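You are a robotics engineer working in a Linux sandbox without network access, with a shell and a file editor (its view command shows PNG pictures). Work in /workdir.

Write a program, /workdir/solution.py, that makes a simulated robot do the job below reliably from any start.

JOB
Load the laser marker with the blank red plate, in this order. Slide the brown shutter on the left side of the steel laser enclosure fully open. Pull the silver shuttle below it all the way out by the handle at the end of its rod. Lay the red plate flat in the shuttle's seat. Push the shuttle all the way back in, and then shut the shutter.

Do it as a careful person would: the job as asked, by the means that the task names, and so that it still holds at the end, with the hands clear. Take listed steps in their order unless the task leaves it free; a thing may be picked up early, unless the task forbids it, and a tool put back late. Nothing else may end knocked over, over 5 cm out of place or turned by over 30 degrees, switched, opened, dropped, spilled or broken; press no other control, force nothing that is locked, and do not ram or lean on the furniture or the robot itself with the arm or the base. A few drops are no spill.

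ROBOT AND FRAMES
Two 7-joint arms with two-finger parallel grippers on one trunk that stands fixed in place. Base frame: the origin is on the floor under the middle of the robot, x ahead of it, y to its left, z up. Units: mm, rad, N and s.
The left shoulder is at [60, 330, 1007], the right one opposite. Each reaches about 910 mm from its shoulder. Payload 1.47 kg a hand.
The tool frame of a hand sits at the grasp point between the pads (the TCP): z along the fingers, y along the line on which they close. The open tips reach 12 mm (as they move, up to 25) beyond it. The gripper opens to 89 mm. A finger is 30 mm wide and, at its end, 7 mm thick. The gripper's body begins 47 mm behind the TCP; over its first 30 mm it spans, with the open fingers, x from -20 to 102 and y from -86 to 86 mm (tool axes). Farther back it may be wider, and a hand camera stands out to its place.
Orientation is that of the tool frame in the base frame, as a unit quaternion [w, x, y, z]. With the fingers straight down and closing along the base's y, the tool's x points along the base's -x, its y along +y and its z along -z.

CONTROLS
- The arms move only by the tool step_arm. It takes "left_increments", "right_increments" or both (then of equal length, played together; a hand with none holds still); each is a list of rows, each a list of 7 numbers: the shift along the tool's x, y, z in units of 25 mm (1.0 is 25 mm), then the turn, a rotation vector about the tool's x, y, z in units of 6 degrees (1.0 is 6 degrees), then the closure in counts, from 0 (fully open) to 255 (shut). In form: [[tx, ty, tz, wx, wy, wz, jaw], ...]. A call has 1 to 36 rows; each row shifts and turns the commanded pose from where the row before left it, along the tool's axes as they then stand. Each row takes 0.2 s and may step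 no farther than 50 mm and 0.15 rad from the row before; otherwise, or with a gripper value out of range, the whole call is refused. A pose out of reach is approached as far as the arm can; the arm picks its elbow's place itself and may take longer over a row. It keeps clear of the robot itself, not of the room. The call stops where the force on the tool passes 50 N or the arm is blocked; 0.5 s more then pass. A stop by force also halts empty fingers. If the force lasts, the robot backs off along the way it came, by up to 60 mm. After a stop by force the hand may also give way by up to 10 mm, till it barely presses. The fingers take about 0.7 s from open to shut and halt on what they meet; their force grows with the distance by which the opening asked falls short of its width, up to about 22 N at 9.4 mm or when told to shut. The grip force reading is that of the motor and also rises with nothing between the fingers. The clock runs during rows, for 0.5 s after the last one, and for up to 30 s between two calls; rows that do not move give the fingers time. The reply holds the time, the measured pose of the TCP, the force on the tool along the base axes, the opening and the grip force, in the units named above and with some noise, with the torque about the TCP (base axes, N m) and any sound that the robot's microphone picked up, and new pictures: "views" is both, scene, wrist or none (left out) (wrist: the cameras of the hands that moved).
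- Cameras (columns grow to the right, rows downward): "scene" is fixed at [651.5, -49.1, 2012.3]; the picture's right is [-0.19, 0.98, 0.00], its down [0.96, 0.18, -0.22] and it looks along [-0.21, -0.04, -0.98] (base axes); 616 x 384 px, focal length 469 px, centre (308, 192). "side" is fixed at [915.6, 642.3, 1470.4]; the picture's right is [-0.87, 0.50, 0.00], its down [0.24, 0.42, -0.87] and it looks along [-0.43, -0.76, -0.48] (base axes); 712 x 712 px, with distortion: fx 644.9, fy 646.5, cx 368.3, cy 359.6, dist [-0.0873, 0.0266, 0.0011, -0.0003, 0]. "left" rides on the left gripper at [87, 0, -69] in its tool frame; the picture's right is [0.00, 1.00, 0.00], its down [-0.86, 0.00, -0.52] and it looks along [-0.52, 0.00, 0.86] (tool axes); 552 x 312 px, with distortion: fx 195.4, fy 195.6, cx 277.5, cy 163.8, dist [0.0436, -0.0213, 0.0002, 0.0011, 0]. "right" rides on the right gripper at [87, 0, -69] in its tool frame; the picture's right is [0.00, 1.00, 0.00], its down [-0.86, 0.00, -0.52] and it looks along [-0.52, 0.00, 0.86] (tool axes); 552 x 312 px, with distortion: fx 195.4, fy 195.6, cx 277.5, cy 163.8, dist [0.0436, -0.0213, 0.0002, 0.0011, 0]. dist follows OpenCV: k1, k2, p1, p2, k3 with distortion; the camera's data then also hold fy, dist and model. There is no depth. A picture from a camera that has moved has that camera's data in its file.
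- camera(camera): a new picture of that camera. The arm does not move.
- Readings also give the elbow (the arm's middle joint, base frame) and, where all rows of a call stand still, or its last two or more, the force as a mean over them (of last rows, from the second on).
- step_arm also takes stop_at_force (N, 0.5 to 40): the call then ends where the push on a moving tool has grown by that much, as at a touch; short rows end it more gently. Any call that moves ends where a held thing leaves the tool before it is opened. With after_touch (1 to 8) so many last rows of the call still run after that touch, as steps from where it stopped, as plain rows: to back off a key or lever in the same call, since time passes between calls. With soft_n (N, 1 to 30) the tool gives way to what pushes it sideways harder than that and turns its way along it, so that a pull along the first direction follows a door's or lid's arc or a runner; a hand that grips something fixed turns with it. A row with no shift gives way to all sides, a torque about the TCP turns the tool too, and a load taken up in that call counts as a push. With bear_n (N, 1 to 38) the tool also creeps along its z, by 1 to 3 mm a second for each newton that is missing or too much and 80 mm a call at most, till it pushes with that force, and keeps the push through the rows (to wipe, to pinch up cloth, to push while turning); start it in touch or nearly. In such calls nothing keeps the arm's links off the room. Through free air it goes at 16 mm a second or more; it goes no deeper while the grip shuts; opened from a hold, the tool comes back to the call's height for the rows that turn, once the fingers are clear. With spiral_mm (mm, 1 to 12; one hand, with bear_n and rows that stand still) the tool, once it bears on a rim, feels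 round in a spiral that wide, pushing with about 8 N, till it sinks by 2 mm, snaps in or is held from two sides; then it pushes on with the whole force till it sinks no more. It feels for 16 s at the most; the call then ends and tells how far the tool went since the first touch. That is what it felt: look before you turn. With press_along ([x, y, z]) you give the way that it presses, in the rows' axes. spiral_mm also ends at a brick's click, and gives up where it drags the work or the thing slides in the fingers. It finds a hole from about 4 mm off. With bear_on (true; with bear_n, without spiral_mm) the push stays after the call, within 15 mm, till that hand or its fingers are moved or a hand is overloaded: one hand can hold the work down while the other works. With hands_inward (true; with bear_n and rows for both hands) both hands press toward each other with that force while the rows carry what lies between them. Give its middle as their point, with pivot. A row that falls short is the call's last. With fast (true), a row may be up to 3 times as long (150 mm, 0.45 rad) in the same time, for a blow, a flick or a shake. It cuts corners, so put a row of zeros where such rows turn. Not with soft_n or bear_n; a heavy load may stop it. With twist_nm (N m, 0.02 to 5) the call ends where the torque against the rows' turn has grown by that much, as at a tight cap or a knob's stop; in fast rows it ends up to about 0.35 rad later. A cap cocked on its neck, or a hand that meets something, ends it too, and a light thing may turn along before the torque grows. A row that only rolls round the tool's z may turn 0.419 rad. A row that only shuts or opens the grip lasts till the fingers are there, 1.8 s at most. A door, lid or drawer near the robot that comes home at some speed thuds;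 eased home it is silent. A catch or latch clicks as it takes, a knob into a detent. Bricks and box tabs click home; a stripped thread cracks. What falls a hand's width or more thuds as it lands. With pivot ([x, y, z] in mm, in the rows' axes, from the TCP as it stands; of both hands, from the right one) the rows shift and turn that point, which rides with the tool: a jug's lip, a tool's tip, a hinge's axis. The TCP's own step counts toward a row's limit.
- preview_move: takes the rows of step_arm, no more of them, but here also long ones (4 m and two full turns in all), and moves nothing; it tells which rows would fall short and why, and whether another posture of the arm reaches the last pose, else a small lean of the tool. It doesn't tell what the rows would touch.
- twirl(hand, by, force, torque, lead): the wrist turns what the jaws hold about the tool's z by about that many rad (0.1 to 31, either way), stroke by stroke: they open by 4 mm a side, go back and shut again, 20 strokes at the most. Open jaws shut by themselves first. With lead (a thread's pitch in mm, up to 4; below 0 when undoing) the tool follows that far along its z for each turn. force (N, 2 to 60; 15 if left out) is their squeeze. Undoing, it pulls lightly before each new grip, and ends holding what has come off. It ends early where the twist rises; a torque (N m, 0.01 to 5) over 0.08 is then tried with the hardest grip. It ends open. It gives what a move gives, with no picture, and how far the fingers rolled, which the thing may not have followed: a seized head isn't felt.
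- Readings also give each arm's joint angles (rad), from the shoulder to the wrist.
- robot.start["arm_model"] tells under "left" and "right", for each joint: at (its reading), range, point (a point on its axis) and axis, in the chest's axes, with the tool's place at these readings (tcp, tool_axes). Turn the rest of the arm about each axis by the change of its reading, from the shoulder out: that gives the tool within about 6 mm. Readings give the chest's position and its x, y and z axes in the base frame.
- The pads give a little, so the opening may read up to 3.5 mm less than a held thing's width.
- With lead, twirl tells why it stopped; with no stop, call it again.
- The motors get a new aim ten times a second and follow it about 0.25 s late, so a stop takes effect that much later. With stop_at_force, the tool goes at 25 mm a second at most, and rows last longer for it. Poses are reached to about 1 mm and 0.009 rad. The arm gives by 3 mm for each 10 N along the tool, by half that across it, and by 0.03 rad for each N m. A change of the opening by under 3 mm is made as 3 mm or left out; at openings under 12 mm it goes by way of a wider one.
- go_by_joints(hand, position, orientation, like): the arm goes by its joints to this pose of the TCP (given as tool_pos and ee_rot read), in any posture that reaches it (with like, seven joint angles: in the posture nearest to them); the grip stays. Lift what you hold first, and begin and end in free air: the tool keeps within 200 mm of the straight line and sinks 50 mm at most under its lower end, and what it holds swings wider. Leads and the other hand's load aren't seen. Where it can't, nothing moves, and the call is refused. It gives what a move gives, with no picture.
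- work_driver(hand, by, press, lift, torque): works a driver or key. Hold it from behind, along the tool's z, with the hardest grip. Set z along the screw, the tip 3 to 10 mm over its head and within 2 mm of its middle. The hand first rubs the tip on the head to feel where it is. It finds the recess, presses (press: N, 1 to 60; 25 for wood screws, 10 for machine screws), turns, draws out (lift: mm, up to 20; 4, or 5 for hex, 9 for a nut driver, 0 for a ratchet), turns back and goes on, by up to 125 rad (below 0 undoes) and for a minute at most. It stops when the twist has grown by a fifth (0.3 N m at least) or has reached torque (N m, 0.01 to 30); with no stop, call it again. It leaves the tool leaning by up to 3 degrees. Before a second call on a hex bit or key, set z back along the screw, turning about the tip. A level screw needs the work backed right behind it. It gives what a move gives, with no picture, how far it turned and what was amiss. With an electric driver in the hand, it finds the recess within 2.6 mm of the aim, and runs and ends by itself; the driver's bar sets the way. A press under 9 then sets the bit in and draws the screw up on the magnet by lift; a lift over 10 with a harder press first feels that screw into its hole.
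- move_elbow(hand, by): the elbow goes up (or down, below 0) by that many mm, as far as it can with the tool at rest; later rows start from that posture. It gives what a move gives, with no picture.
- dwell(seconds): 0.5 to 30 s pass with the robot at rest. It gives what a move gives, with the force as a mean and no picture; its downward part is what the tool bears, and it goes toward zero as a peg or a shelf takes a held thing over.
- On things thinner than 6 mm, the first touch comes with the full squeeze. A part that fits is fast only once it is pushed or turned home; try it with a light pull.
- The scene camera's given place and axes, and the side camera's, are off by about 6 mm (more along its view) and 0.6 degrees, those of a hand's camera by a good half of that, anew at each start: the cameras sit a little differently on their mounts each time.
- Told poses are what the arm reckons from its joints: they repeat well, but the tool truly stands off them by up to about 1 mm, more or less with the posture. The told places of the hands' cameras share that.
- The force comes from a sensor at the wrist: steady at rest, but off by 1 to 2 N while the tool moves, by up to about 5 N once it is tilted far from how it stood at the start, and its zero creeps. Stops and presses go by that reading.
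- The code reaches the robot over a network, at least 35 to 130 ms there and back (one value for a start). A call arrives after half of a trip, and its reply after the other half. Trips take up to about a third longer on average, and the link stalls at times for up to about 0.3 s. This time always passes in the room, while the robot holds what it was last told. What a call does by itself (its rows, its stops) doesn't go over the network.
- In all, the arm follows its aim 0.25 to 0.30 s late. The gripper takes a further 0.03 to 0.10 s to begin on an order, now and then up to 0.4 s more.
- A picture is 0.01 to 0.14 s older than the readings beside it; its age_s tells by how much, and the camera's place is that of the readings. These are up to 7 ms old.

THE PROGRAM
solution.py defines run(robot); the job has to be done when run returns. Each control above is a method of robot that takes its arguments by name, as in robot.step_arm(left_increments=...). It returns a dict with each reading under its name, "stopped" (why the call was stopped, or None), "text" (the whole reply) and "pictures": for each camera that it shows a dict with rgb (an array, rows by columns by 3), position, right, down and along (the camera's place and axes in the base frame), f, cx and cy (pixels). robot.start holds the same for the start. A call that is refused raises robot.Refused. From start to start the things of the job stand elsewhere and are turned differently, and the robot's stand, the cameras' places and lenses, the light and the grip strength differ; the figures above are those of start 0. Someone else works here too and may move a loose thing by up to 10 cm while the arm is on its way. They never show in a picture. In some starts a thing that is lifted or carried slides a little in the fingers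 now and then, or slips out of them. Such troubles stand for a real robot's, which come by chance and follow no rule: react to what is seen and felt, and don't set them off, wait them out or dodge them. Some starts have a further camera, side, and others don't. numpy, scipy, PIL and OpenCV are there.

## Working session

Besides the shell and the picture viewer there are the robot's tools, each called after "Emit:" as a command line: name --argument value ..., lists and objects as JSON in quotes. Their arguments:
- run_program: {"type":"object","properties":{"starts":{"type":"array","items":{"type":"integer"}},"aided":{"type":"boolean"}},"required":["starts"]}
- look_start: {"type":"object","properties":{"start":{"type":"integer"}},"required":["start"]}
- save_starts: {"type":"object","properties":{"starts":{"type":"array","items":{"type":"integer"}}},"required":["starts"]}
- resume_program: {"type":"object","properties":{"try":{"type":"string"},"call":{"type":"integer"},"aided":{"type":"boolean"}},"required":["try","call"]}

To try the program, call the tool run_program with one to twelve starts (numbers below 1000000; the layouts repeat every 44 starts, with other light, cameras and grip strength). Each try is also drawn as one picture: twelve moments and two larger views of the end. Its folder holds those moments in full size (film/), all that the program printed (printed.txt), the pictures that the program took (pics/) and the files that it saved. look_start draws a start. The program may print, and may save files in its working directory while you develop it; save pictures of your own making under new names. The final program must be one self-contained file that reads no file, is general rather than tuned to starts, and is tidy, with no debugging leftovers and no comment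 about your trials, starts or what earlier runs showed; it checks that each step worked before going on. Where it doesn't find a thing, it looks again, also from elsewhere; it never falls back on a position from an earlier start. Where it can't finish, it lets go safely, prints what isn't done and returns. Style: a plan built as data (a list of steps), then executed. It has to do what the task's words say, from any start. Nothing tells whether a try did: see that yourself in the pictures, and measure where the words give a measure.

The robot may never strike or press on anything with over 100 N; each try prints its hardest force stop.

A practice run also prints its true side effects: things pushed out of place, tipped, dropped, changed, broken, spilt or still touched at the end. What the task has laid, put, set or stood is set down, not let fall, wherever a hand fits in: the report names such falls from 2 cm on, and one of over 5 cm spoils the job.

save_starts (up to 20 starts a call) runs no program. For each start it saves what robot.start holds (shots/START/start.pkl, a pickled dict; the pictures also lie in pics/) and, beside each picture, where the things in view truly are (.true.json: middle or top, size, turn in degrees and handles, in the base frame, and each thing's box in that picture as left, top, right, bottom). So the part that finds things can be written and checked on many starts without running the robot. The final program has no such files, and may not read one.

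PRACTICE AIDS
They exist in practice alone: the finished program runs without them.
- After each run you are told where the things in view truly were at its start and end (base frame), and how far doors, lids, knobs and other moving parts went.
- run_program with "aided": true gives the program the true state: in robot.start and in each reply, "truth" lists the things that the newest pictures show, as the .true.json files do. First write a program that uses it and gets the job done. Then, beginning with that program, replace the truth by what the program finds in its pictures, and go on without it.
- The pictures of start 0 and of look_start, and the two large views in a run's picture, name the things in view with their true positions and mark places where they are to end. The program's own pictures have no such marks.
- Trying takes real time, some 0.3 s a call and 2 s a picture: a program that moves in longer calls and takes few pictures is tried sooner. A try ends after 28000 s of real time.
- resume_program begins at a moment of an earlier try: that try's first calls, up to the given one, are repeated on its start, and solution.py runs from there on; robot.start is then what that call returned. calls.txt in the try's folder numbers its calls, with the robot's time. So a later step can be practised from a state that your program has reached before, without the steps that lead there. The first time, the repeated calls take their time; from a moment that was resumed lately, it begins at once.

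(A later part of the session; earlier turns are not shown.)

```bash
cd /workdir && cat src/c_arm.py src/d_move.py
```

```text
# ---------------------------------------------------------------- the arm's build

FINGER_HALF = 15.0
OPEN = 88.8
STRAIGHTEST_ELBOW = 0.58


def tip_length(opening):
    """How far the fingertips reach beyond the TCP."""
    return 55 * np.sqrt(1 - (opening / 110 - 0.15) ** 2) - 29.4


def hand_spheres(opening, held=None):
    """Spheres (x, y, z, radius) in the tool frame that cover the hand and a plate held in it."""
    tip, half = tip_length(opening), opening / 2
    spheres = [(0, 0, -68, 24), (90, 0, -78, 24), (65, 0, -110, 10), (45, 0, -135, 10),
               (0, 0, -175, 42), (0, 0, -215, 42), (0, 0, -255, 44)]
    for s in (-1, 1):
        spheres += [(x, s * (half + 3.5), tip - 4, 4.5) for x in (-11, 0, 11)]
        spheres += [(x, s * (half + 5), tip - z, 8) for x in (-8, 8) for z in (16, 30)]
        spheres += [(0, s * (half + 14), -25, 16), (0, s * (half + 22), -48, 20), (0, s * 38, -68, 24),
                    (0, s * 25, -100, 33), (0, s * 18, -135, 40), (-40, s * 8, -90, 16), (-40, s * 8, -106, 16)]
    if held is not None:
        rim = apply(held, Outline.rectangle(PLATE, 17, 0).points - UP)
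        spheres += [(*point, 2) for point in rim]
    return np.array(spheres, float)


class Linkage:
    """One arm's kinematics in the base frame. All methods work on many postures at once."""

    def __init__(self, start, name):
        model = start["arm_model"][name]
        chest = pose(start["chest position"], Rotation.from_matrix(np.transpose(start["chest axes"])).as_rotvec())
        self.zero = np.array(model["at"])
        self.low, self.high = np.array(model["range"]).T + [[0.12], [-0.12]]
        self.low[3] = STRAIGHTEST_ELBOW
        self.points = apply(chest, model["point"])
        self.axes = unit(model["axis"]) @ chest[:3, :3].T
        self.tool = chest @ pose(model["tcp"], Rotation.from_matrix(np.transpose(model["tool_axes"])).as_rotvec())
        self.shoulder = self.points[0]
        self.sense = np.sign(self.axes[0, 2])

    def forward(self, q):
        """Tool poses, and a point on each joint's axis and its direction."""
        q = np.atleast_2d(q)
        turns = Rotation.from_rotvec(((q - self.zero)[..., None] * self.axes).reshape(-1, 3)).as_matrix()
        turns = turns.reshape(len(q), 7, 3, 3)
        T = np.tile(np.eye(4), (len(q), 1, 1))
        points, axes = np.empty((2, len(q), 7, 3))
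        for i in range(7):
            points[:, i] = T[:, :3, :3] @ self.points[i] + T[:, :3, 3]
            axes[:, i] = T[:, :3, :3] @ self.axes[i]
            T[:, :3, :3] = T[:, :3, :3] @ turns[:, i]
            T[:, :3, 3] = points[:, i] - T[:, :3, :3] @ self.points[i]
        return T @ self.tool, points, axes

    def solve(self, goals, q, rounds=14, tidy=0):
        """Postures near q that reach the goals, and which do. The first `tidy` rounds untwist the arm."""
        q = np.array(q, float)
        low, high = np.minimum(self.low, q), np.maximum(self.high, q)
        for k in range(rounds):
            T, points, axes = self.forward(q)
            turn = rotvec_of(goals[:, :3, :3] @ T[:, :3, :3].transpose(0, 2, 1))
            error = np.hstack([(goals - T)[:, :3, 3] / 300, turn])
            if k >= tidy and np.abs(error).max() < 3e-4:
                break
            Jt = np.concatenate([np.cross(axes, T[:, None, :3, 3] - points) / 300, axes], axis=2)
            J = Jt.transpose(0, 2, 1)
            pull = (-0.5 * (k < tidy) * q * [0, 0, 1, 0, 0.3, 0, 0])[..., None]
            step = (pull + Jt @ np.linalg.solve(J @ Jt + 4e-4 * np.eye(6), error[..., None] - J @ pull))[..., 0]
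            step *= np.minimum(1, 0.4 / (np.abs(step).max(axis=1, keepdims=True) + 1e-9))
            q = np.clip(q + step, low, high)
        return q, np.abs(error).max(axis=1) < 2e-3

    def postures(self, goals, forearm_roll=0.0):
        """Elbow-up postures for the goals, and which of the goals they reach."""
        out = goals[:, :3, 3] - 150 * goals[:, :3, 2] - self.shoulder
        bend = np.interp(np.linalg.norm(out, axis=1), (300, 700), (2.5, 1.0))
        q = np.zeros((len(goals), 7))
        q[:, 0], q[:, 1], q[:, 3] = self.sense * np.arctan2(out[:, 1], out[:, 0]), 1.6 - 0.8 * bend, bend
        q[:, 4], q[:, 5] = forearm_roll, 1.1
        own = self.forward(q)[0]
        swing = np.cross(goals[:, :3, 2], own[:, :3, 2])
        swing *= (np.arccos(np.clip((goals[:, :3, 2] * own[:, :3, 2]).sum(axis=1), -1, 1))
                  / (np.linalg.norm(swing, axis=1) + 1e-9))[:, None]
        camera_side = Rotation.from_rotvec(swing).apply(goals[:, :3, 0])
        roll = np.arctan2((camera_side * own[:, :3, 1]).sum(axis=1), (camera_side * own[:, :3, 0]).sum(axis=1))
        q[:, 6] = np.clip(self.sense * roll, self.low[6], self.high[6])
        q, reached = self.solve(goals, q, rounds=26, tidy=16)
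        return q, reached & (np.abs(q[:, 2]) < 0.6)

    def spheres(self, q, hand):
        """Centres and radii of spheres that cover the arm, given those of its hand."""
        T, points, axes = self.forward(q)
        wrist, elbow = points[:, 5], points[:, 3]
        forearm = -self.sense * axes[:, 4]
        links = [(wrist, 48), (wrist + 45 * axes[:, 5], 46), (elbow, 92), ((elbow + self.shoulder) / 2, 80)]
        links += [(wrist + back * forearm + aside * axes[:, 5], radius)
                  for back, aside, radius in ((70, 45, 44), (140, 20, 46), (210, 0, 50), (280, -30, 60))]
        centres = np.concatenate([np.stack([centre for centre, _ in links], axis=1),
                                  hand[:, :3] @ T[:, :3, :3].transpose(0, 2, 1) + T[:, None, :3, 3]], axis=1)
        return centres, np.r_[[radius for _, radius in links], hand[:, 3]]


def box_distance(points, boxes):
    """The distance from each point to the nearest box."""
    nearest = np.full(points.shape[:-1], np.inf)
    for box in boxes:
        outside = np.maximum(np.maximum(box[0::2] - points, points - box[1::2]), 0)
        nearest = np.minimum(nearest, np.einsum("...i,...i", outside, outside))
    return np.sqrt(nearest)


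# ---------------------------------------------------------------- moving

ROWS_A_CALL = 36
ROW_TURN = 0.11
TRAVEL_PACE = 32.0
TRAVEL_MARGIN = 18.0


class Cell:
    """The robot, its latest readings, and what is known of the room."""

    def __init__(self, robot):
        self.robot = robot
        self.readings = dict(robot.start)
        self.station = None
        self.shutter = self.shuttle = 0.0
        self.plate = self.blue_plate = self.seat = self.worker = None
        self.arms = [Arm(self, name) for name in ("left", "right")]

    def call(self, control, **arguments):
        reply = getattr(self.robot, control)(**arguments)
        self.readings.update(reply)
        return reply

    def look(self, camera):
        return View(self.call("camera", camera=camera)["pictures"][camera])

    def fixed_cameras(self):
        return [name for name in ("scene", "side") if name in self.robot.start["pictures"]]

    def distance(self, points, shuttle=None):
        """The distance from points to the nearest thing of the room, with the shuttle as it is or as given."""
        shuttle = self.shuttle if shuttle is None else shuttle
        boxes = np.vstack([FIXED_BOXES, np.add(SHUTTER_BOXES, [0, 0, 0, 0, self.shutter, self.shutter]),
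                           np.add(SHUTTLE_BOXES, [0, 0, shuttle, shuttle, 0, 0])])
        nearest = box_distance(points, boxes)
        if self.blue_plate is not None:
            a, b = PLATE[:2] / 2
            box = np.array([[-a, a, -b, b, -PLATE[2], 5]])
            nearest = np.minimum(nearest, box_distance(apply(inverse(self.blue_plate), points), box))
        return nearest


class Arm:
    """One arm with its hand and its camera."""

    def __init__(self, cell, name):
        self.cell, self.name = cell, name
        self.linkage = Linkage(cell.robot.start, name)
        self.aim = self.told()
        self.opening = OPEN
        self.held = None
        self.mount = np.eye(4)

    def read(self, what):
        return np.array(self.cell.readings[f"{self.name}_{what}"], float)

    def told(self):
        """The measured tool pose in the base frame."""
        return pose(self.read("tool_pos"), Rotation.from_quat(np.roll(self.read("ee_rot"), -1)).as_rotvec())

    def tool(self):
        return inverse(self.cell.station) @ self.told()

    def aimed(self):
        return inverse(self.cell.station) @ self.aim

    def shoulder(self):
        return apply(inverse(self.cell.station), self.linkage.shoulder)

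    def camera(self, view):
        return inverse(self.cell.station) @ view.pose @ self.mount

    def look(self):
        view = self.cell.look(self.name)
        return view, self.camera(view)

    def clearance(self, q, opening=None, held=None, shuttle=None):
        """For each posture, the room left between this arm and all else."""
        if opening is None:
            opening, held = self.read("width"), self.held
        centres, radii = self.linkage.spheres(q, hand_spheres(opening, held))
        room = (self.cell.distance(apply(inverse(self.cell.station), centres), shuttle) - radii).min(axis=1)
        other = next(arm for arm in self.cell.arms if arm is not self)
        its_centres, its_radii = other.linkage.spheres(other.read("joint angles"), hand_spheres(OPEN))
        for centre, radius in zip(its_centres[0], its_radii):
            if radius > 20:
                room = np.minimum(room, (np.linalg.norm(centres - centre, axis=2) - radii - radius).min(axis=1))
        return room

    def assess(self, poses, **state):
        """The postures for tool poses and the room left in each; far below zero where out of reach."""
        q, reached = self.linkage.postures(self.cell.station @ np.array(poses))
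        room = np.full(len(q), -1000.0)
        if reached.any():
            room[reached] = self.clearance(q[reached], **state)
        return q, room

    def follow(self, goals, **options):
        """Go through poses given in the base frame, one a row. Tells whether the robot stopped early."""
        jaw = int(np.clip(round((OPEN - self.opening) / 0.35), 0, 255)) if self.opening else 255
        stopped = False
        for first in range(0, len(goals), ROWS_A_CALL):
            part = np.array([self.aim, *goals[first:first + ROWS_A_CALL]])
            steps = inverse(part[:-1]) @ part[1:]
            rows = np.hstack([steps[:, :3, 3] / 25, np.degrees(rotvec_of(steps)) / 6]).tolist()
            increments = {f"{self.name}_increments": [row + [jaw] for row in rows]}
            stopped = bool(self.cell.call("step_arm", **increments, **options)["stopped"])
            self.aim = self.told() if stopped else part[-1]
            if stopped:
                break
        if self.held is not None and self.read("width") < PLATE[1] - 10:
            self.held = None
            raise Failure("the plate left the fingers")
        return stopped

    def line(self, goal, pace):
        """Poses in the base frame on the straight way from the commanded pose to a goal."""
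        step = inverse(self.aimed()) @ goal
        shift, turn = step[:3, 3], rotvec_of(step)
        count = int(max(np.linalg.norm(shift) / pace, np.linalg.norm(turn) / ROW_TURN)) + 1
        return [self.aim @ pose(shift * k / count, turn * k / count) for k in range(1, count + 1)]

    def run_through(self, goals, **options):
        if self.follow(goals, **options):
            raise Failure(f"the {self.name} arm met something on its way")
        if np.linalg.norm((self.told() - self.aim)[:3, 3]) > 8:
            raise Failure(f"the {self.name} arm fell short of its goal")

    def move(self, goal, pace=12.0, **options):
        self.run_through(self.line(goal, pace), **options)

    def feel(self, goal, force, pace=1.0):
        """Go straight toward a goal until the push grows by a force. Tells whether it did."""
        return self.follow(self.line(goal, pace), stop_at_force=force)

    def grip(self, opening):
        """Set the fingers to an opening, or shut them with 0. Gives the opening that they reach."""
        if opening:
            self.held = None
        self.opening = opening
        self.follow([self.aim] * 2)
        for _ in range(2):
            if opening and abs(self.read("width") - opening) > 3:
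                self.follow([self.aim] * 3)
        return float(self.read("width"))

    def stretch(self, q0, q1, margin):
        """Poses on a way between two postures on which the TCP goes straight, or None if it is not free."""
        ends = self.linkage.forward([q0, q1])[0][:, :3, 3]
        count = int(max(np.linalg.norm(ends[1] - ends[0]) / 14, np.abs(q1 - q0).max() / 0.08)) + 2
        q = np.linspace(q0, q1, count)
        goals = self.linkage.forward(q)[0]
        goals[:, :3, 3] = np.linspace(*ends, count)
        q, reached = self.linkage.solve(goals, q)
        if not reached.all() or np.abs(np.diff(q, axis=0)).max() > 0.25 or self.clearance(q).min() < margin:
            return None
        return goals

    def route(self, q0, q1, rise):
        """Free stretches from one posture to another, by way of up to two others at most `rise` higher."""
        margin = min(TRAVEL_MARGIN, self.clearance([q0, q1]).min() - 2)
        direct = self.stretch(q0, q1, margin)
        if direct is not None:
            return [direct]
        chance = np.random.default_rng(0)
        ends = self.linkage.forward([q0, q1])[0][:, :3, 3]
        share = np.clip(chance.uniform(-0.3, 1.3, (400, 1)), 0, 1)
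        q = q0 + share * (q1 - q0)
        goals = self.linkage.forward(q)[0]
        aside = chance.normal(0, 1, (400, 3)) * chance.uniform(15, 170, (400, 1))
        aside[:, 2] = chance.uniform(0, rise, 400)
        goals[:, :3, 3] = ends[0] + share * (ends[1] - ends[0]) + aside
        q, reached = self.linkage.solve(goals, q)
        room = self.clearance(q)
        length = np.linalg.norm(goals[:, None, :3, 3] - ends, axis=2).sum(axis=1)
        order = [k for k in np.argsort(length - 3 * np.minimum(room, 45)) if reached[k] and room[k] > margin + 3]
        openings, closings = [], []
        for k in order[:40] + order[40::6]:
            first, last = self.stretch(q0, q[k], margin), self.stretch(q[k], q1, margin)
            if first is not None and last is not None:
                return [first, last]
            openings += [(q[k], first)] * (first is not None)
            closings += [(q[k], last)] * (last is not None)
        for (a, first), (b, last) in itertools.product(openings[::3], closings[::3]):
            middle = self.stretch(a, b, margin)
            if middle is not None:
                return [first, middle, last]
        raise Failure(f"there is no free way for the {self.name} arm")

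    def travel(self, goal):
        """Go to a pose through free air, round whatever is in the way; with the plate, keep low."""
        for forearm_roll in (0.0, 2.0, -2.0):
            q, reached = self.linkage.postures((self.cell.station @ goal)[None], forearm_roll)
            if reached[0] and self.clearance(q)[0] > 0:
                break
        else:
            raise Failure(f"the {self.name} arm has no room at its goal")
        carrying = self.held is not None
        stretches = self.route(self.read("joint angles"), q[0], 50 if carrying else 250)
        stretches[-1][-1] = self.cell.station @ goal
        for poses in stretches:
            self.run_through(paced([self.aim, *poses[1:]], TRAVEL_PACE / (2 if carrying else 1)))


def paced(poses, pace):
    """The way through closely spaced poses, cut into rows of even effort that start and end gently."""
    poses = np.array(poses)
    steps = inverse(poses[:-1]) @ poses[1:]
    turns = rotvec_of(steps)
    effort = np.maximum(np.linalg.norm(steps[:, :3, 3], axis=1) / pace, np.linalg.norm(turns, axis=1) / ROW_TURN)
    effort = np.r_[0, np.cumsum(effort + 1e-6)]
    sizes = np.r_[0.5, np.ones(int(effort[-1])), 0.5]
    marks = np.interp(np.cumsum(sizes) / sizes.sum() * effort[-1], effort, np.arange(len(poses)))
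    index = np.minimum(marks.astype(int), len(steps) - 1)
    return [poses[k] @ pose(steps[k, :3, 3] * f, turns[k] * f) for k, f in zip(index, marks - index)]
```

```bash
cd /workdir && cat src/e_station.py src/g_plan.py src/z_dev.py
```

```text
# ---------------------------------------------------------------- finding the station

AHEAD = np.array([0.0, 1.0, 0.0])
SURVEY = [((-140, 150, 1130), 90), ((-130, 50, 1060), 150), ((-80, 40, 1040), 30), ((-70, 40, 1030), 90)]
SHUTTER_HAND = tool_pose(SHUTTER_GRIP, heading(np.radians(-40)), AHEAD)
SHUTTLE_HAND = tool_pose(SHUTTLE_GRIP, (0, -0.12, -1), AHEAD)


def leaned(arm, poses, pivots=None):
    """The poses, tipped about the station's y axis as little as the arm's reach asks for."""
    pivots = [T[:3, 3] for T in poses] if pivots is None else pivots
    outward = AHEAD * np.sign(arm.shoulder()[0])
    for angle in np.radians([0, 2, 4, 6, 8, 11, 14, 18, 23, 30]):
        tipped = [pose(p, outward * angle) @ shifted(T, -p) for T, p in zip(poses, pivots)]
        q, reached = arm.linkage.postures(arm.cell.station @ np.array(tipped))
        if reached.all() and q[:, 3].min() > STRAIGHTEST_ELBOW + 0.06:
            return tipped
    raise Failure(f"the {arm.name} arm does not reach far enough")


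def park(arm):
    """Take a hand high up and out to its own side."""
    side = 1 if arm.name == "left" else -1
    ways = [heading(side * np.radians(angle)) for angle in (50, 30, 70, 10, 90)]
    spots = [arm.linkage.shoulder + 270 * way + 290 * UP for way in ways]
    poses = [inverse(arm.cell.station) @ tool_pose(spot, -UP, heading(bearing(way) + np.pi / 2))
             for spot, way in zip(spots, ways)]
    goal = poses[np.argmax(np.minimum(arm.assess(poses)[1], 70))]
    if np.linalg.norm((arm.tool() - goal)[:3, 3]) > 20:
        arm.travel(goal)


def park_hands(cell):
    for arm in cell.arms:
        park(arm)


def glance_round(cell):
    """Pictures from all cameras, and from the hands' again after they have rolled a little."""
    views = [cell.look(name) for name in cell.fixed_cameras()]
    for arm in cell.arms:
        views.append(cell.look(arm.name))
        roll = -np.sign(arm.read("joint angles")[6]) * arm.linkage.sense
        arm.run_through([arm.aim @ pose(rotvec=UP * roll * ROW_TURN * k) for k in range(1, 8)])
        views.append(cell.look(arm.name))
    return views


def spot_station(cell):
    """Find the station to a few centimetres, and choose the arm that works it."""
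    views = [View(picture) for picture in cell.robot.start["pictures"].values()]
    for _ in range(3):
        station, score = rough_station(views)
        if score > 0.62:
            cell.station = station
            cell.worker = min(cell.arms, key=lambda arm: np.linalg.norm(arm.shoulder()[:2]))
            return
        views += glance_round(cell)
    raise Failure("the laser marker is not in sight")


def survey_station(cell):
    """Measure the station's place, and how the working hand's camera sits, from several close views."""
    arm = cell.worker
    outline = Outline(GREEN_BORDERS, TABLE, 4.0)
    sights = []
    for position, azimuth in SURVEY:
        arm.travel(leaned(arm, [tool_pose(position, -UP, heading(np.radians(azimuth)))])[0])
        view = cell.look(arm.name)
        sights.append((view, view.green_over_red()))
        first = len(sights) == 1
        if first:
            cell.station = rough_station([view])[0] if agree(rough_station([view])[0], cell.station) else cell.station

        def place(x, view, station=cell.station):
            return inverse(view.pose @ pose(x[3:6], x[6:])) @ station @ pose([x[0], x[1], 0], UP * x[2])

        spread = [20, 20, 0.03] + [3] * 3 + [0.006] * 3
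        x, confirmed = fit_outline(outline, sights, place, spread, (20, 10, 5, 4) if first else (8, 4, 4), 3.0)
        if confirmed[0].mean() < 0.4:
            raise Failure("the borders of the covering do not show where they should")
        cell.station = cell.station @ pose([x[0], x[1], 0], UP * x[2])
        arm.mount = pose(x[3:6], x[6:])


def agree(a, b):
    return np.linalg.norm((a - b)[:3, 3]) < 60 and np.linalg.norm(rotvec_of(inverse(a) @ b)) < 0.1


# ---------------------------------------------------------------- shutter and shuttle

HANDLE_OPENING = 46.0
HANDLE_WIDTH = (17.0, 27.0)


def take_handle(arm, grip, stand_off):
    arm.grip(HANDLE_OPENING)
    arm.travel(stand_off)
    arm.move(grip, stop_at_force=8)
    if not HANDLE_WIDTH[0] < arm.grip(0) < HANDLE_WIDTH[1]:
        raise Failure("the handle is not between the fingers")


def slide_to_stop(arm, grip, way, end):
    """Move a held handle along its way until it meets its stop near `end`. Gives how far along it is."""
    for force in (12, 20):
        arm.feel(shifted(grip, way * end), force, pace=10)
        along = (arm.tool() - grip)[:3, 3] @ way
        if abs(along - end) < 12:
            break
    return along


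def slide_shutter(cell, height):
    arm = cell.worker
    sense = 1 if height else -1
    grip = shifted(SHUTTER_HAND, UP * cell.shutter)
    back = -50 * SHUTTER_HAND[:3, 2] + 10 * UP
    take_handle(arm, grip, shifted(grip, back))
    along = slide_to_stop(arm, SHUTTER_HAND, UP, height + 8 * sense)
    arrived = sense * (along - height) > -3
    if not arrived:
        arm.feel(shifted(SHUTTER_HAND, -8 * UP), 8, pace=10)
    cell.shutter = height if arrived else 0.0
    arm.grip(HANDLE_OPENING)
    arm.move(shifted(arm.aimed(), back))
    if not arrived:
        raise Failure(f"the shutter stuck {abs(along - height):.0f} mm before its stop")


def slide_shuttle(cell, out):
    arm = cell.worker
    sense = 1 if out else -1
    inward = np.array([0.0, 45.0 * sense, 26.0])
    home = leaned(arm, [SHUTTLE_HAND, shifted(SHUTTLE_HAND, AHEAD * (SHUTTLE_TRAVEL + 9))])[0]
    grip = shifted(home, AHEAD * cell.shuttle)
    take_handle(arm, grip, shifted(grip, inward))
    along = slide_to_stop(arm, home, AHEAD, out + 9 * sense)
    arrived = sense * (along - out) > -4
    cell.shuttle = out if arrived else along
    arm.grip(HANDLE_OPENING)
    arm.move(shifted(arm.aimed(), inward * [1, -1, 1]))
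    if not arrived:
        raise Failure(f"the shuttle stuck {abs(along - out):.0f} mm before its stop")


# ---------------------------------------------------------------- the plan

PLAN = [
    ("spot the laser marker", spot_station, ()),
    ("take the hands out of each other's way", lambda cell: clear_for(cell, cell.worker), ()),
    ("measure the laser marker's place", survey_station, ()),
    ("bring the red plate within reach", bring_plate_near, ()),
    ("clear", lambda cell: clear_for(cell, cell.worker), ()),
    ("slide the shutter open", slide_shutter, (SHUTTER_TRAVEL,)),
    ("pull the shuttle out", slide_shuttle, (SHUTTLE_TRAVEL,)),
    ("lay the red plate in the seat", load_plate, ()),
    ("push the shuttle in", slide_shuttle, (0.0,)),
    ("shut the shutter", slide_shutter, (0.0,)),
    ("take the hands clear", park_hands, ()),
]


def run(robot):
    cell = Cell(robot)
    for name, action, arguments in PLAN:
        print(name)
        action(cell, *arguments)


# ======== development logging
import pickle as _pk, sys as _sys, time as _time
np.set_printoptions(precision=2, suppress=True, linewidth=220)
_call = Cell.call
_shots = []
_log = open('log.txt', 'w')
def _chain():
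    f = _sys._getframe(2); n = []
    while f is not None:
        if f.f_code.co_filename.endswith('solution.py') and f.f_code.co_name not in ('follow', 'run_through', 'run', 'look', '_run', '<lambda>', '<listcomp>'): n.append(f.f_code.co_name)
        f = f.f_back
    return '<'.join(n[:3])
def _say(*a):
    print(*a, file=_log); _log.flush()
def _logged(self, control, **k):
    r = _call(self, control, **k)
    S = inverse(self.station) if self.station is not None else np.eye(4)
    if control == 'camera':
        p = dict(r['pictures'][k['camera']]); arm = next((a for a in self.arms if a.name == k['camera']), None)
        p.update(cam=k['camera'], tag=_chain(), station=self.station, truth=r.get('truth'), mount=arm and arm.mount, tool=arm and arm.told(), held=arm and arm.held, t=r.get('t'), shutter=self.shutter, shuttle=self.shuttle)
        _shots.append(p)
        tr = [(t['name'][-7:], t['now']) if 'now' in t else (apply(S, t['centre']).round(1).tolist(), t['yaw'], t.get('tilt')) for t in r.get('truth') or [] if 'now' in t or t['name'] == 'blank plate']
        _say('  pic', len(_shots) - 1, k['camera'], _chain(), tr or '')
    else:
        for a in self.arms:
            rows = k.get(a.name + '_increments')
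            if rows:
                T = S @ a.told()
                extra = [t for t in r['text'].split('\n') if not t.startswith(('left_', 'right_', 't:', 'chest', 'stopped', 'stops so'))]
                _say('%.1f' % r['t'], a.name[0], _chain(), len(rows), T[:3, 3].round(1), 'q', a.read('joint angles'), 'F', S[:3, :3] @ a.read('force'), 'w', a.read('width'), (r['stopped'] or '')[:75], extra or '')
    return r
Cell.call = _logged
def _spy(name, show):
    f = globals()[name]
    def g(*a, **k):
        t = _time.process_time(); r = f(*a, **k); _say('    ', name, show(r, *a), 'cpu %.1f' % (_time.process_time() - t)); return r
    globals()[name] = g
def _p(T): return None if T is None else (T[:3, 3].round(1), np.degrees([np.arcsin(T[2, 0]), np.arcsin(T[2, 1]), bearing(T[:, 0])]).round(1))
_spy('fit_plate', lambda r, *a: _p(r))
_spy('handover_spot', lambda r, *a: _p(r))
_spy('fit_outline', lambda r, *a: (r[0] * np.where(np.array(a[3]) < 0.5, 57.3, 1), r[1].mean(axis=1)))
_pick = pick_plate
def pick_plate(cell, arm, grip):
    _say('    pick', arm.name, grip, _p(cell.plate), 'blue', _p(cell.blue_plate)); return _pick(cell, arm, grip)
_run = run
_print = print
def print(*a, **k):
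    _print(*a, **k)
    if 'file' not in k: _say('##', *a)
def run(robot):
    try: _run(robot)
    finally: _pk.dump(_shots, open('shots.pkl', 'wb'))
```

```bash
cd /workdir && cat src/f_plate.py
```

```text
# ---------------------------------------------------------------- finding the plates

BENCH = (-440, 300, -100, 640)
ON_TABLE = pose(UP * (TABLE + PLATE[2]))
FLAT = [10, 10, 0.01, 1e-4, 1e-4, 0.2]
FREE = [10, 10, 6, 0.1, 0.1, 0.2]


def plate_on_table(view, mask, camera, within=BENCH):
    """A plate's rough pose, taking it to lie on the table, and whether its size bears that out."""
    patch = coloured_patch(view, mask, inverse(ON_TABLE) @ camera, 640.0, 2.0, within)
    if patch is None:
        return None, False
    return ON_TABLE @ patch[0], bool((np.abs(patch[1] - PLATE[:2]) < 12).all())


def note_blue_plate(cell, view, camera):
    found, whole = plate_on_table(view, view.is_blue(), camera, (-130, 280, 90, 635))
    if whole:
        cell.blue_plate = found


def see_plate(cell, arm):
    """Look for the red plate from where the hand is. Gives its pose, and whether that is exact."""
    view, camera = arm.look()
    note_blue_plate(cell, view, camera)
    rough, whole = plate_on_table(view, view.is_red(), camera)
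    if rough is None:
        return None, False
    exact = fit_plate(view, camera, rough, FLAT) if whole else None
    return (rough, False) if exact is None else (exact, True)


def find_plate(cell):
    """Find the red plate with any camera, clearing the view and looking from the hands if need be."""
    for attempt in range(2):
        for name in cell.fixed_cameras():
            view = cell.look(name)
            camera = inverse(cell.station) @ view.pose
            if cell.blue_plate is None:
                note_blue_plate(cell, view, camera)
            found, whole = plate_on_table(view, view.is_red(), camera)
            if whole:
                cell.plate = found
                return
        park_hands(cell)
    raise Failure("the red plate is not in sight")


# ---------------------------------------------------------------- handling the plate

PINCH_OPENING = 66.0
NEAR = 8.0
LOADING_GRIPS = [(end, 0, offset) for end in (1, -1) for offset in (22, 32)]
RELAY_GRIPS = [(end, lean, offset) for end in (1, -1) for lean in (0, -10, 10, -20, 20, 30, 40, 50)
               for offset in (0, -18, 18, -32)]


def seen_from_end(plate, end):
    return plate if end > 0 else plate @ pose(rotvec=UP * np.pi)


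def pinch_pose(plate, grip):
    """The tool pose that pinches a plate across its width, with the fingertips level with its underside.

    A grip is the end that the camera is at, the degrees by which the fingers lean toward that end,
    and how far toward it they touch.
    """
    end, lean, offset = grip
    T = tool_pose((0, 0, 0), (np.sin(np.radians(lean)), 0, -np.cos(np.radians(lean))), (1, 0, 0))
    lowest = apply(T, [-FINGER_HALF * np.sign(lean), 0, tip_length(PLATE[1])])
    return seen_from_end(plate, end) @ shifted(T, [offset, 0, -PLATE[2]] - lowest)


def hover(arm, T):
    """The pose from which the hand comes down to one at the table: higher, and nearer to the shoulder."""
    return shifted(T, 45 * UP + 18 * unit((arm.shoulder() - T[:3, 3]) * [1, 1, 0]))


def effort(arm, poses, opening, held=None, shuttle=None):
    """How awkward it is to work at each pose at the table; infinite where it cannot be done."""
    state = dict(opening=opening, held=held, shuttle=shuttle)
    q, room = arm.assess([shifted(T, UP * NEAR) for T in poses], **state)
    cost = (40 * np.maximum(0.9 - q[:, 3], 0) + 30 * np.maximum(np.abs(q[:, 6]) - 2.4, 0)
            + 8 * np.abs(q[:, 4]) + np.where(room > 4, 0, np.inf))
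    fit = np.flatnonzero(np.isfinite(cost))
    if len(fit):
        room = arm.assess([hover(arm, poses[k]) for k in fit], **state)[1]
        cost[fit] += np.where(room > 10, np.maximum(30 - room, 0), np.inf)
    return cost


def loading_effort(cell, plates):
    """For each plate pose and each loading grip, the effort to take it once the shuttle is out."""
    poses = [pinch_pose(plate, grip) for plate in plates for grip in LOADING_GRIPS]
    cost = effort(cell.worker, poses, PINCH_OPENING, shuttle=SHUTTLE_TRAVEL)
    cost += [4 * (1 - T[1, 0]) for T in poses]
    return cost.reshape(len(plates), -1) + [0.3 * grip[2] for grip in LOADING_GRIPS]


def relay_pinches(cell):
    """The ways in which either arm can pinch the plate where it lies, the easiest first."""
    options = []
    for arm in cell.arms:
        cost = effort(arm, [pinch_pose(cell.plate, grip) for grip in RELAY_GRIPS], PINCH_OPENING)
        options += [(c + abs(grip[1]) + 0.3 * abs(grip[2]) + 8 * (arm is not cell.worker), arm, grip)
                    for c, grip in zip(cost, RELAY_GRIPS) if np.isfinite(c)]
    return [option[1:] for option in sorted(options, key=lambda option: option[0])]


def handover_spot(cell, arm, held, start):
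    """Where an arm can set the plate down so that the working hand can load it; None if nowhere."""
    spots = [pose((x, y, TABLE + PLATE[2]), UP * np.radians(yaw))
             for x in range(-180, 61, 40) for y in range(170, 411, 40) for yaw in range(0, 360, 30)]
    rim = Outline.rectangle(PLATE + 40, 15, 0).points + UP * 6
    spots = [spot for spot, room in zip(spots, cell.distance(np.array([apply(spot, rim) for spot in spots])))
             if room.min() > 4]
    cost = effort(arm, [spot @ inverse(held) for spot in spots], PINCH_OPENING)
    spots, cost = [spot for spot, c in zip(spots, cost) if np.isfinite(c)], cost[np.isfinite(cost)]
    if not spots:
        return None
    cost += 2 * loading_effort(cell, spots).min(axis=1)
    cost += [0.03 * np.linalg.norm((spot - start)[:3, 3]) + 4 * abs(rotvec_of(inverse(start) @ spot)[2])
             for spot in spots]
    return spots[np.argmin(cost)] if np.isfinite(cost.min()) else None


def same_end(plate, like):
    return seen_from_end(plate, plate[:3, 0] @ like[:3, 0])


def come_down_on(cell, arm, work_pose):
    """Bring the hand just above work_pose(plate), correcting it by sight on the way. Gives that pose."""
    arm.travel(hover(arm, work_pose(cell.plate)))
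    for low in (False, True):
        plate, exact = see_plate(cell, arm)
        if not exact:
            cell.plate = plate
            raise Failure("the plate is not where it was")
        plate, expected = same_end(plate, cell.plate), cell.plate
        cell.plate = plate
        goal = work_pose(plate)
        moved = np.linalg.norm((goal - work_pose(expected))[:3, 3])
        if moved > (4 if low else 40) or not np.isfinite(effort(arm, [goal], arm.opening)[0]):
            raise Replan
        if moved > 6:
            arm.travel(hover(arm, goal))
        arm.move(shifted(goal, UP * NEAR), stop_at_force=6)
    return goal


class Replan(Failure):
    """The plate has turned out to lie elsewhere than the plan assumed."""


def pick_plate(cell, arm, grip):
    arm.grip(PINCH_OPENING)
    goal = come_down_on(cell, arm, lambda plate: pinch_pose(plate, grip))
    growth = (tip_length(PLATE[1]) - tip_length(PINCH_OPENING)) * -goal[2, 2]
    arm.feel(shifted(goal, -UP * (growth + 5)), 2)
    arm.move(shifted(arm.aimed(), UP * (growth - 0.8)))
    if abs(arm.grip(0) - PLATE[1]) > 4:
        raise Failure("the fingers missed the plate")
    arm.held = inverse(goal) @ seen_from_end(cell.plate, grip[0])
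    arm.move(shifted(goal, UP * NEAR), pace=3)
    arm.move(hover(arm, goal), pace=8)


def see_held_plate(arm):
    """Measure how the plate sits in the fingers. Tells whether that could be done."""
    view, camera = arm.look()
    camera = inverse(arm.tool()) @ camera
    patch = coloured_patch(view, view.is_red(), inverse(arm.held) @ camera, 130.0, 1.0)
    if patch is None:
        return False
    held = fit_plate(view, camera, arm.held @ pose([patch[0][0, 3], 0, 0]), FREE)
    if held is not None:
        arm.held = held
    return held is not None


def set_down(arm, goal, opening):
    """Lower the held plate from just above its place until something bears it, and let go."""
    arm.feel(shifted(goal, -UP * 5), 2, pace=0.8)
    if (arm.tool() - goal)[2, 3] > 3:
        arm.feel(shifted(goal, -UP * 2), 6, pace=0.8)
    arm.grip(opening)


def put_on_table(cell, arm, spot):
    goal = spot @ inverse(arm.held)
    arm.travel(hover(arm, goal))
    arm.move(shifted(goal, UP * NEAR), stop_at_force=8)
    set_down(arm, goal, PINCH_OPENING)
    arm.move(shifted(arm.aimed(), UP * NEAR))
    arm.move(hover(arm, goal))
    cell.plate = spot


def rake_pose(plate, stroke):
    """The pose with the shut fingertips on the table just outside an edge of the plate.

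    A stroke is the edge's quarter, where along it the fingers are, their lean, and which way they lean.
    """
    quarter, offset, lean, toward = stroke
    edge = plate @ pose(rotvec=UP * quarter * np.pi / 2)
    tips = apply(edge, [PLATE[quarter % 2] / 2 + 9, offset, -PLATE[2]])
    T = tool_pose((0, 0, 0), heading(toward) * np.sin(lean) - UP * np.cos(lean), heading(toward))
    return shifted(T, tips - apply(T, [-FINGER_HALF, 0, tip_length(0)]))


def rake_plate(cell):
    """Draw the plate a little toward the robot with the shut fingertips behind its far edge."""
    options = []
    for arm in cell.arms:
        outward = unit((cell.plate[:3, 3] - arm.shoulder()) * [1, 1, 0])
        for quarter in range(4):
            normal = heading(bearing(cell.plate[:3, 0]) + quarter * np.pi / 2)
            if normal @ outward < 0.2:
                continue
            strokes = [(quarter, offset, np.radians(lean), bearing(normal + mix * outward))
                       for offset in ((-38, -20, 0, 20, 38) if quarter % 2 else (0,))
                       for lean in (0, 15, 30, 40, 47, 54) for mix in (0, 1)]
            poses = [rake_pose(cell.plate, stroke) for stroke in strokes]
            cost = effort(arm, poses, 0) + effort(arm, [shifted(T, -RAKE * normal) for T in poses], 0)
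            options += [(c + np.degrees(s[2]) - 40 * normal @ outward, arm, s, normal) for c, s in zip(cost, strokes)]
    cost, arm, stroke, normal = min(options, key=lambda option: option[0])
    if not np.isfinite(cost):
        raise Failure("no hand can get at the plate")
    clear_for(cell, arm)
    arm.grip(0)
    goal = come_down_on(cell, arm, lambda plate: rake_pose(plate, stroke))
    arm.feel(shifted(goal, -UP * 6), 2)
    start = arm.aimed()
    arm.follow(arm.line(shifted(start, -RAKE * normal), 4), bear_n=5, press_along=(-start[2, :3]).tolist())
    arm.aim = arm.told()
    arm.move(shifted(arm.aimed(), 3 * normal + 20 * UP), pace=6)
    arm.move(shifted(arm.aimed(), 25 * UP))
    cell.plate = see_plate(cell, arm)[0]


RAKE = 60.0


def clear_for(cell, arm):
    park(next(other for other in cell.arms if other is not arm))


def bring_plate_near(cell):
    """Unless the working hand can take the plate where it lies, move it to where it can."""
    for _ in range(10):
        if cell.plate is None:
            find_plate(cell)
        if np.isfinite(loading_effort(cell, [cell.plate]).min()):
            return
        try:
            for arm, grip in relay_pinches(cell)[:6]:
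                start = seen_from_end(cell.plate, grip[0])
                spot = handover_spot(cell, arm, inverse(pinch_pose(cell.plate, grip)) @ start, start)
                if spot is not None:
                    clear_for(cell, arm)
                    pick_plate(cell, arm, grip)
                    put_on_table(cell, arm, spot)
                    break
            else:
                rake_plate(cell)
        except Replan:
            back_off(cell)
    raise Failure("the plate is still out of the working hand's reach")


def back_off(cell):
    """Let go of whatever is held, on the table if it is the plate, and lift low hands."""
    for arm in cell.arms:
        if arm.clearance(arm.read("joint angles"))[0] < 12:
            if arm.opening == 0 and arm.read("width") > 5:
                arm.grip(min(arm.read("width") + 16, OPEN))
            arm.move(arm.aimed() @ pose(-UP * 40), stop_at_force=10)


def seat_pose(cell):
    return pose(SEAT + UP * PLATE[2], UP * np.pi / 2)


def load_plate(cell):
    arm = cell.worker
    cell.plate = None
    for _ in range(5):
        bring_plate_near(cell)
        clear_for(cell, arm)
        try:
            pick_plate(cell, arm, LOADING_GRIPS[np.argmin(loading_effort(cell, [cell.plate])[0])])
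            break
        except Replan:
            back_off(cell)
    see_held_plate(arm)

    def seat_poses():
        ups = [np.array([0, 28, 28.0]), np.array([0, 10, 10.0]), UP * 6, UP * 0]
        seat = seat_pose(cell)
        return leaned(arm, [shifted(seat @ inverse(arm.held), up) for up in ups], [seat[:3, 3] + up for up in ups])

    arm.travel(seat_poses()[0])
    see_held_plate(arm)
    arm.move(seat_poses()[1], stop_at_force=5)
    arm.move(seat_poses()[2], pace=4, stop_at_force=5)
    for _ in range(3):
        see_held_plate(arm)
        miss = (seat_poses()[2] - arm.tool())[:3, 3] * [1, 1, 0]
        if np.linalg.norm(miss) < 0.7:
            break
        arm.move(shifted(arm.aimed(), miss))
    goal = shifted(arm.aimed(), -UP * 6)
    set_down(arm, goal, 61)
    arm.move(shifted(arm.aimed(), UP * 8), pace=4)
    arm.move(shifted(arm.aimed(), [0, 16, 10]))
    view, camera = arm.look()
    cell.plate = fit_plate(view, camera, seat_pose(cell), FREE)
    arm.move(shifted(arm.aimed(), [0, 14, 15]))
```

```bash
cd /workdir && ls; ls tries 2>/dev/null | tail -5; cat vs.py ba.py dv.py; cat t4.py
```

```text
ba.py
build.sh
dv.py
e1.py
e2.py
e3.py
e4.py
he004.npy
parts
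pics
runs
sheet.py
shots
sol.py
solution.py
src
start0
summ.py
summ2.py
summ3.py
t1.py
t2.py
t3.py
t4.py
t5.py
v
vs.py
xlib.py
import sys,pickle,numpy as np,cv2
from PIL import Image
run=sys.argv[1]; k=float(sys.argv[2]); n=int(sys.argv[3]); ids=[int(a) for a in sys.argv[4:]]
import glob
sh=pickle.load(open(glob.glob(f'/workdir/runs/{run}*/shots.pkl')[0],'rb'))
if not ids: ids=range(len(sh))
ims=[]
for i in ids:
    im=cv2.resize(sh[i]['rgb'],None,fx=k,fy=k,interpolation=cv2.INTER_CUBIC); cv2.putText(im,f"{i} {sh[i].get('tag','')}",(5,20),0,0.6,(255,0,255),2); ims.append(im)
H=max(i.shape[0] for i in ims);W=max(i.shape[1] for i in ims)
ims=[np.pad(i,((0,H-i.shape[0]),(0,W-i.shape[1]),(0,0))) for i in ims]
while len(ims)%n: ims.append(ims[0]*0)
Image.fromarray(np.vstack([np.hstack(ims[k:k+n]) for k in range(0,len(ims),n)])).save('/workdir/v/a.png')
from dv import *
from scipy.spatial.transform import Rotation as Rot
from scipy.optimize import least_squares
def load(run):
    return pickle.load(open(glob.glob(f'/workdir/runs/{run}*/shots.pkl')[0],'rb'))
def toS(p,he=None):
    o,RS=p['st']; q=dict(p)
    M=np.stack([p['right'],p['down'],p['along']],1); pos=np.array(p['position'],float)
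    if he is not None:
        pos=pos+M@he[:3]; M=M@Rot.from_rotvec(he[3:6]).as_matrix()
    M=RS.T@M; q['position']=RS.T@(pos-o); q['right'],q['down'],q['along']=M.T
    return q
def tri(ps,uvs):
    A=np.zeros((3,3));b=np.zeros(3)
    for p,uv in zip(ps,uvs):
        d=ray(p,uv);d/=np.linalg.norm(d);M=np.eye(3)-np.outer(d,d);A+=M;b+=M@p['position']
    return np.linalg.solve(A,b)
def calib(sh):
    sift=cv2.SIFT_create(contrastThreshold=0.015); F=[]
    for p in sh:
        g=cv2.resize(cv2.cvtColor(p['rgb'],cv2.COLOR_RGB2GRAY),None,fx=2,fy=2,interpolation=cv2.INTER_CUBIC)
        k,d=sift.detectAndCompute(g,None); F.append(((np.array([a.pt for a in k])+0.5-0.25)/2-0.5,d))
    M=[]
    for i in range(len(sh)):
        for j in range(i):
            if np.linalg.norm(sh[i]['position']-sh[j]['position'])<25: continue
            m=[a for a,b in cv2.BFMatcher().knnMatch(F[i][1],F[j][1],k=2) if a.distance<0.75*b.distance]
            if m: M.append((i,j,F[i][0][[a.queryIdx for a in m]],F[j][0][[a.trainIdx for a in m]]))
    def res(he):
        P=[toS(p,he) for p in sh]; out=[]
        for i,j,a,b in M:
            da=ray(P[i],a);db=ray(P[j],b);da/=np.linalg.norm(da,axis=1)[:,None];db/=np.linalg.norm(db,axis=1)[:,None]
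            t=P[j]['position']-P[i]['position']; na=np.cross(t,da);nb=np.cross(t,db)
            out.append((na*db).sum(1)/np.sqrt((na**2).sum(1)+(nb**2).sum(1))*195)
        return np.concatenate(out+[he[:3]/3*0.3,he[3:]/0.006*0.3])
    r=least_squares(res,np.zeros(6),loss='cauchy',f_scale=0.4,x_scale=[1,1,1,.005,.005,.005])
    print('he',r.x.round(4),'n',len(r.fun),'inl',(abs(r.fun)<0.7).sum(),'med',np.median(abs(r.fun)),np.median(abs(res(np.zeros(6)))))
    return r.x
def ortho(P,axis,val,a,b,res,step=10,g=True):
    if axis=='z':
        A,B=np.meshgrid(np.arange(a[0],a[1],res),np.arange(b[0],b[1],res)); W=np.stack([A,B,0*A+val],-1); flip=False;b0=b[0]
    else:
        A,B=np.meshgrid(np.arange(a[0],a[1],res),np.arange(b[1],b[0],-res)); flip=True;b0=b[1]
        W=np.stack([A,0*A+val,B],-1) if axis=='y' else np.stack([0*A+val,A,B],-1)
    im,ok=sample(P,W); im=(255*(im/255.)**0.75).astype(np.uint8)
    return grid(im,a[0],b0,res,step,flip) if g else im
import pickle,json,glob,os,numpy as np,cv2
from PIL import Image
def start(i): return pickle.load(open(f'/workdir/shots/{i}/start.pkl','rb'))
def things(i):
    th=[]
    for f in sorted(glob.glob(f'/workdir/shots/{i}/pics/*.true.json')):
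        for t in json.load(open(f))['things']:
            t.pop('box',None)
            if t not in th: th.append(t)
    return th
def station(i):
    su=[t for t in things(i) if t['name']=='marking shuttle'][0]
    a=su['axis']; return np.array([su['handles'][0][0],su['handles'][0][1],np.arctan2(a[1],a[0])-np.pi/2])
def s2b(st,P):
    P=np.asarray(P,float); c,s=np.cos(st[2]),np.sin(st[2])
    return np.stack([st[0]+c*P[...,0]-s*P[...,1],st[1]+s*P[...,0]+c*P[...,1],P[...,2]],-1)
def b2s(st,P):
    P=np.asarray(P,float); c,s=np.cos(st[2]),np.sin(st[2]); x=P[...,0]-st[0]; y=P[...,1]-st[1]
    return np.stack([c*x+s*y,-s*x+c*y,P[...,2]],-1)
def proj(p,P):
    d=np.asarray(P,float)-np.asarray(p['position'])
    z=d@np.asarray(p['along']); z=np.where(z<1,np.nan,z)
    x=d@np.asarray(p['right'])/z; y=d@np.asarray(p['down'])/z
    if p.get('dist') is not None:
        k1,k2,p1,p2,k3=p['dist']; r=x*x+y*y; g=1+k1*r+k2*r*r+k3*r**3
        g=np.where(r>3.2,np.nan,g)
        x,y=x*g+2*p1*x*y+p2*(r+2*x*x), y*g+p1*(r+2*y*y)+2*p2*x*y
    return np.stack([p['cx']+p['f']*x,p['cy']+p.get('fy',p['f'])*y],-1)
def ray(p,uv):
    uv=np.asarray(uv,float)
    x0=(uv[...,0]-p['cx'])/p['f']; y0=(uv[...,1]-p['cy'])/p.get('fy',p['f']); x,y=x0,y0
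    if p.get('dist') is not None:
        k1,k2,p1,p2,k3=p['dist']
        for _ in range(12):
            r=x*x+y*y; g=1+k1*r+k2*r*r+k3*r**3
            x,y=(x0-2*p1*x*y-p2*(r+2*x*x))/g,(y0-p1*(r+2*y*y)-2*p2*x*y)/g
    return x[...,None]*np.asarray(p['right'])+y[...,None]*np.asarray(p['down'])+np.asarray(p['along'])
def sample(p,P):
    uv=np.nan_to_num(proj(p,P),nan=-99).astype(np.float32)
    im=cv2.remap(p['rgb'],uv[...,0],uv[...,1],cv2.INTER_CUBIC)
    h,w=p['rgb'].shape[:2]
    ok=(uv[...,0]>0)&(uv[...,0]<w-1)&(uv[...,1]>0)&(uv[...,1]<h-1)
    return im,ok
def grid(im,a0,b0,res,step,flipb=False):
    im=np.ascontiguousarray(im)
    h,w=im.shape[:2]
    for a in np.arange(np.ceil(a0/step)*step,a0+w*res,step):
        u=int(round((a-a0)/res)); cv2.line(im,(u,0),(u,8),(255,0,255),1); cv2.putText(im,'%d'%a,(u+2,20),0,0.4,(255,0,255),1)
        for b in np.arange(np.ceil((b0-(h*res if flipb else 0))/step)*step,b0+(0 if flipb else h*res),step):
            v=int(round(abs(b-b0)/res)); cv2.drawMarker(im,(u,v),(255,0,255),cv2.MARKER_CROSS,5,1)
    for b in np.arange(np.ceil((b0-(h*res if flipb else 0))/step)*step,b0+(0 if flipb else h*res),step):
        v=int(round(abs(b-b0)/res)); cv2.putText(im,'%d'%b,(2,v-2),0,0.4,(255,0,255),1)
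    return im
def save(im,n): Image.fromarray(np.clip(im,0,255).astype(np.uint8)).save('/workdir/v/'+n)
import dv,time,sys
from sol import *
np.set_printoptions(precision=2,suppress=True,linewidth=200)
class R: pass
def cell_for(i):
    r=R(); r.start=dv.start(i); c=Cell(r); st=dv.station(i); c.station=pose([*st[:2],0],UP*st[2]); c.worker=c.arms[1]
    def call(control,**k):
        for a in c.arms:
            rows=k.get(a.name+'_increments')
            if rows:
                T=a.aim.copy(); q=a.read('joint angles')[None]
                for row in rows:
                    assert np.linalg.norm(row[:3])<=2 and np.linalg.norm(row[3:6])*6<8.59,row
                    T=T@pose(np.array(row[:3])*25,np.radians(row[3:6])*6); q,ok=a.linkage.solve(T[None],q,10,3)
                    if not ok[0]: print('   IKFAIL',q)
                c.readings.update({a.name+'_joint angles':q[0],a.name+'_tool_pos':T[:3,3],a.name+'_ee_rot':np.roll(Rotation.from_matrix(T[:3,:3]).as_quat(),1),a.name+'_width':a.opening or (50 if a.held is not None else 22)})
                c.n+=1
        return {'stopped':None}
    c.call=call; c.n=0
    P=[inverse(c.station)@pose(np.add(t['centre'],[0,0,2]),UP*np.radians(t['yaw'])) for t in dv.things(i) if t['name']=='blank plate']
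    c.plate=P[0]; c.blue_plate=P[1] if len(P)>1 else None
    return c
if __name__=='__main__':
  for i in map(int,sys.argv[1:]) if sys.argv[1:] else range(44):
    c=cell_for(i); a=c.worker; t=time.time(); out=[]
    try:
        clear_for(c,a)
        for p,az in SURVEY: a.travel(leaned(a,[tool_pose(p,-UP,heading(np.radians(az)))])[0])
        e=loading_effort(c,[c.plate]).min(); out.append('%.0f'%e)
        if not np.isfinite(e):
            o=relay_pinches(c); out.append([(x.name,g) for x,g in o[:1]])
            if o:
                x,g=o[0]; s=seen_from_end(c.plate,g[0]); sp=handover_spot(c,x,inverse(pinch_pose(c.plate,g))@s,s); out.append(None if sp is None else (sp[:2,3],round(np.degrees(bearing(sp[:,0])))))
        slide_shutter(c,100.); out.append(a.read('joint angles')); slide_shuttle(c,150.); out.append('%.0f'%np.degrees(np.arcsin(a.tool()[0,2]))); slide_shuttle(c,0.); slide_shutter(c,0.); park_hands(c)
    except Failure as e: out.append(e); import traceback; out.append(traceback.format_exc().split('\n')[1:-3:3])
    print(i,c.n,'%.1fs'%(time.time()-t),*out)
```

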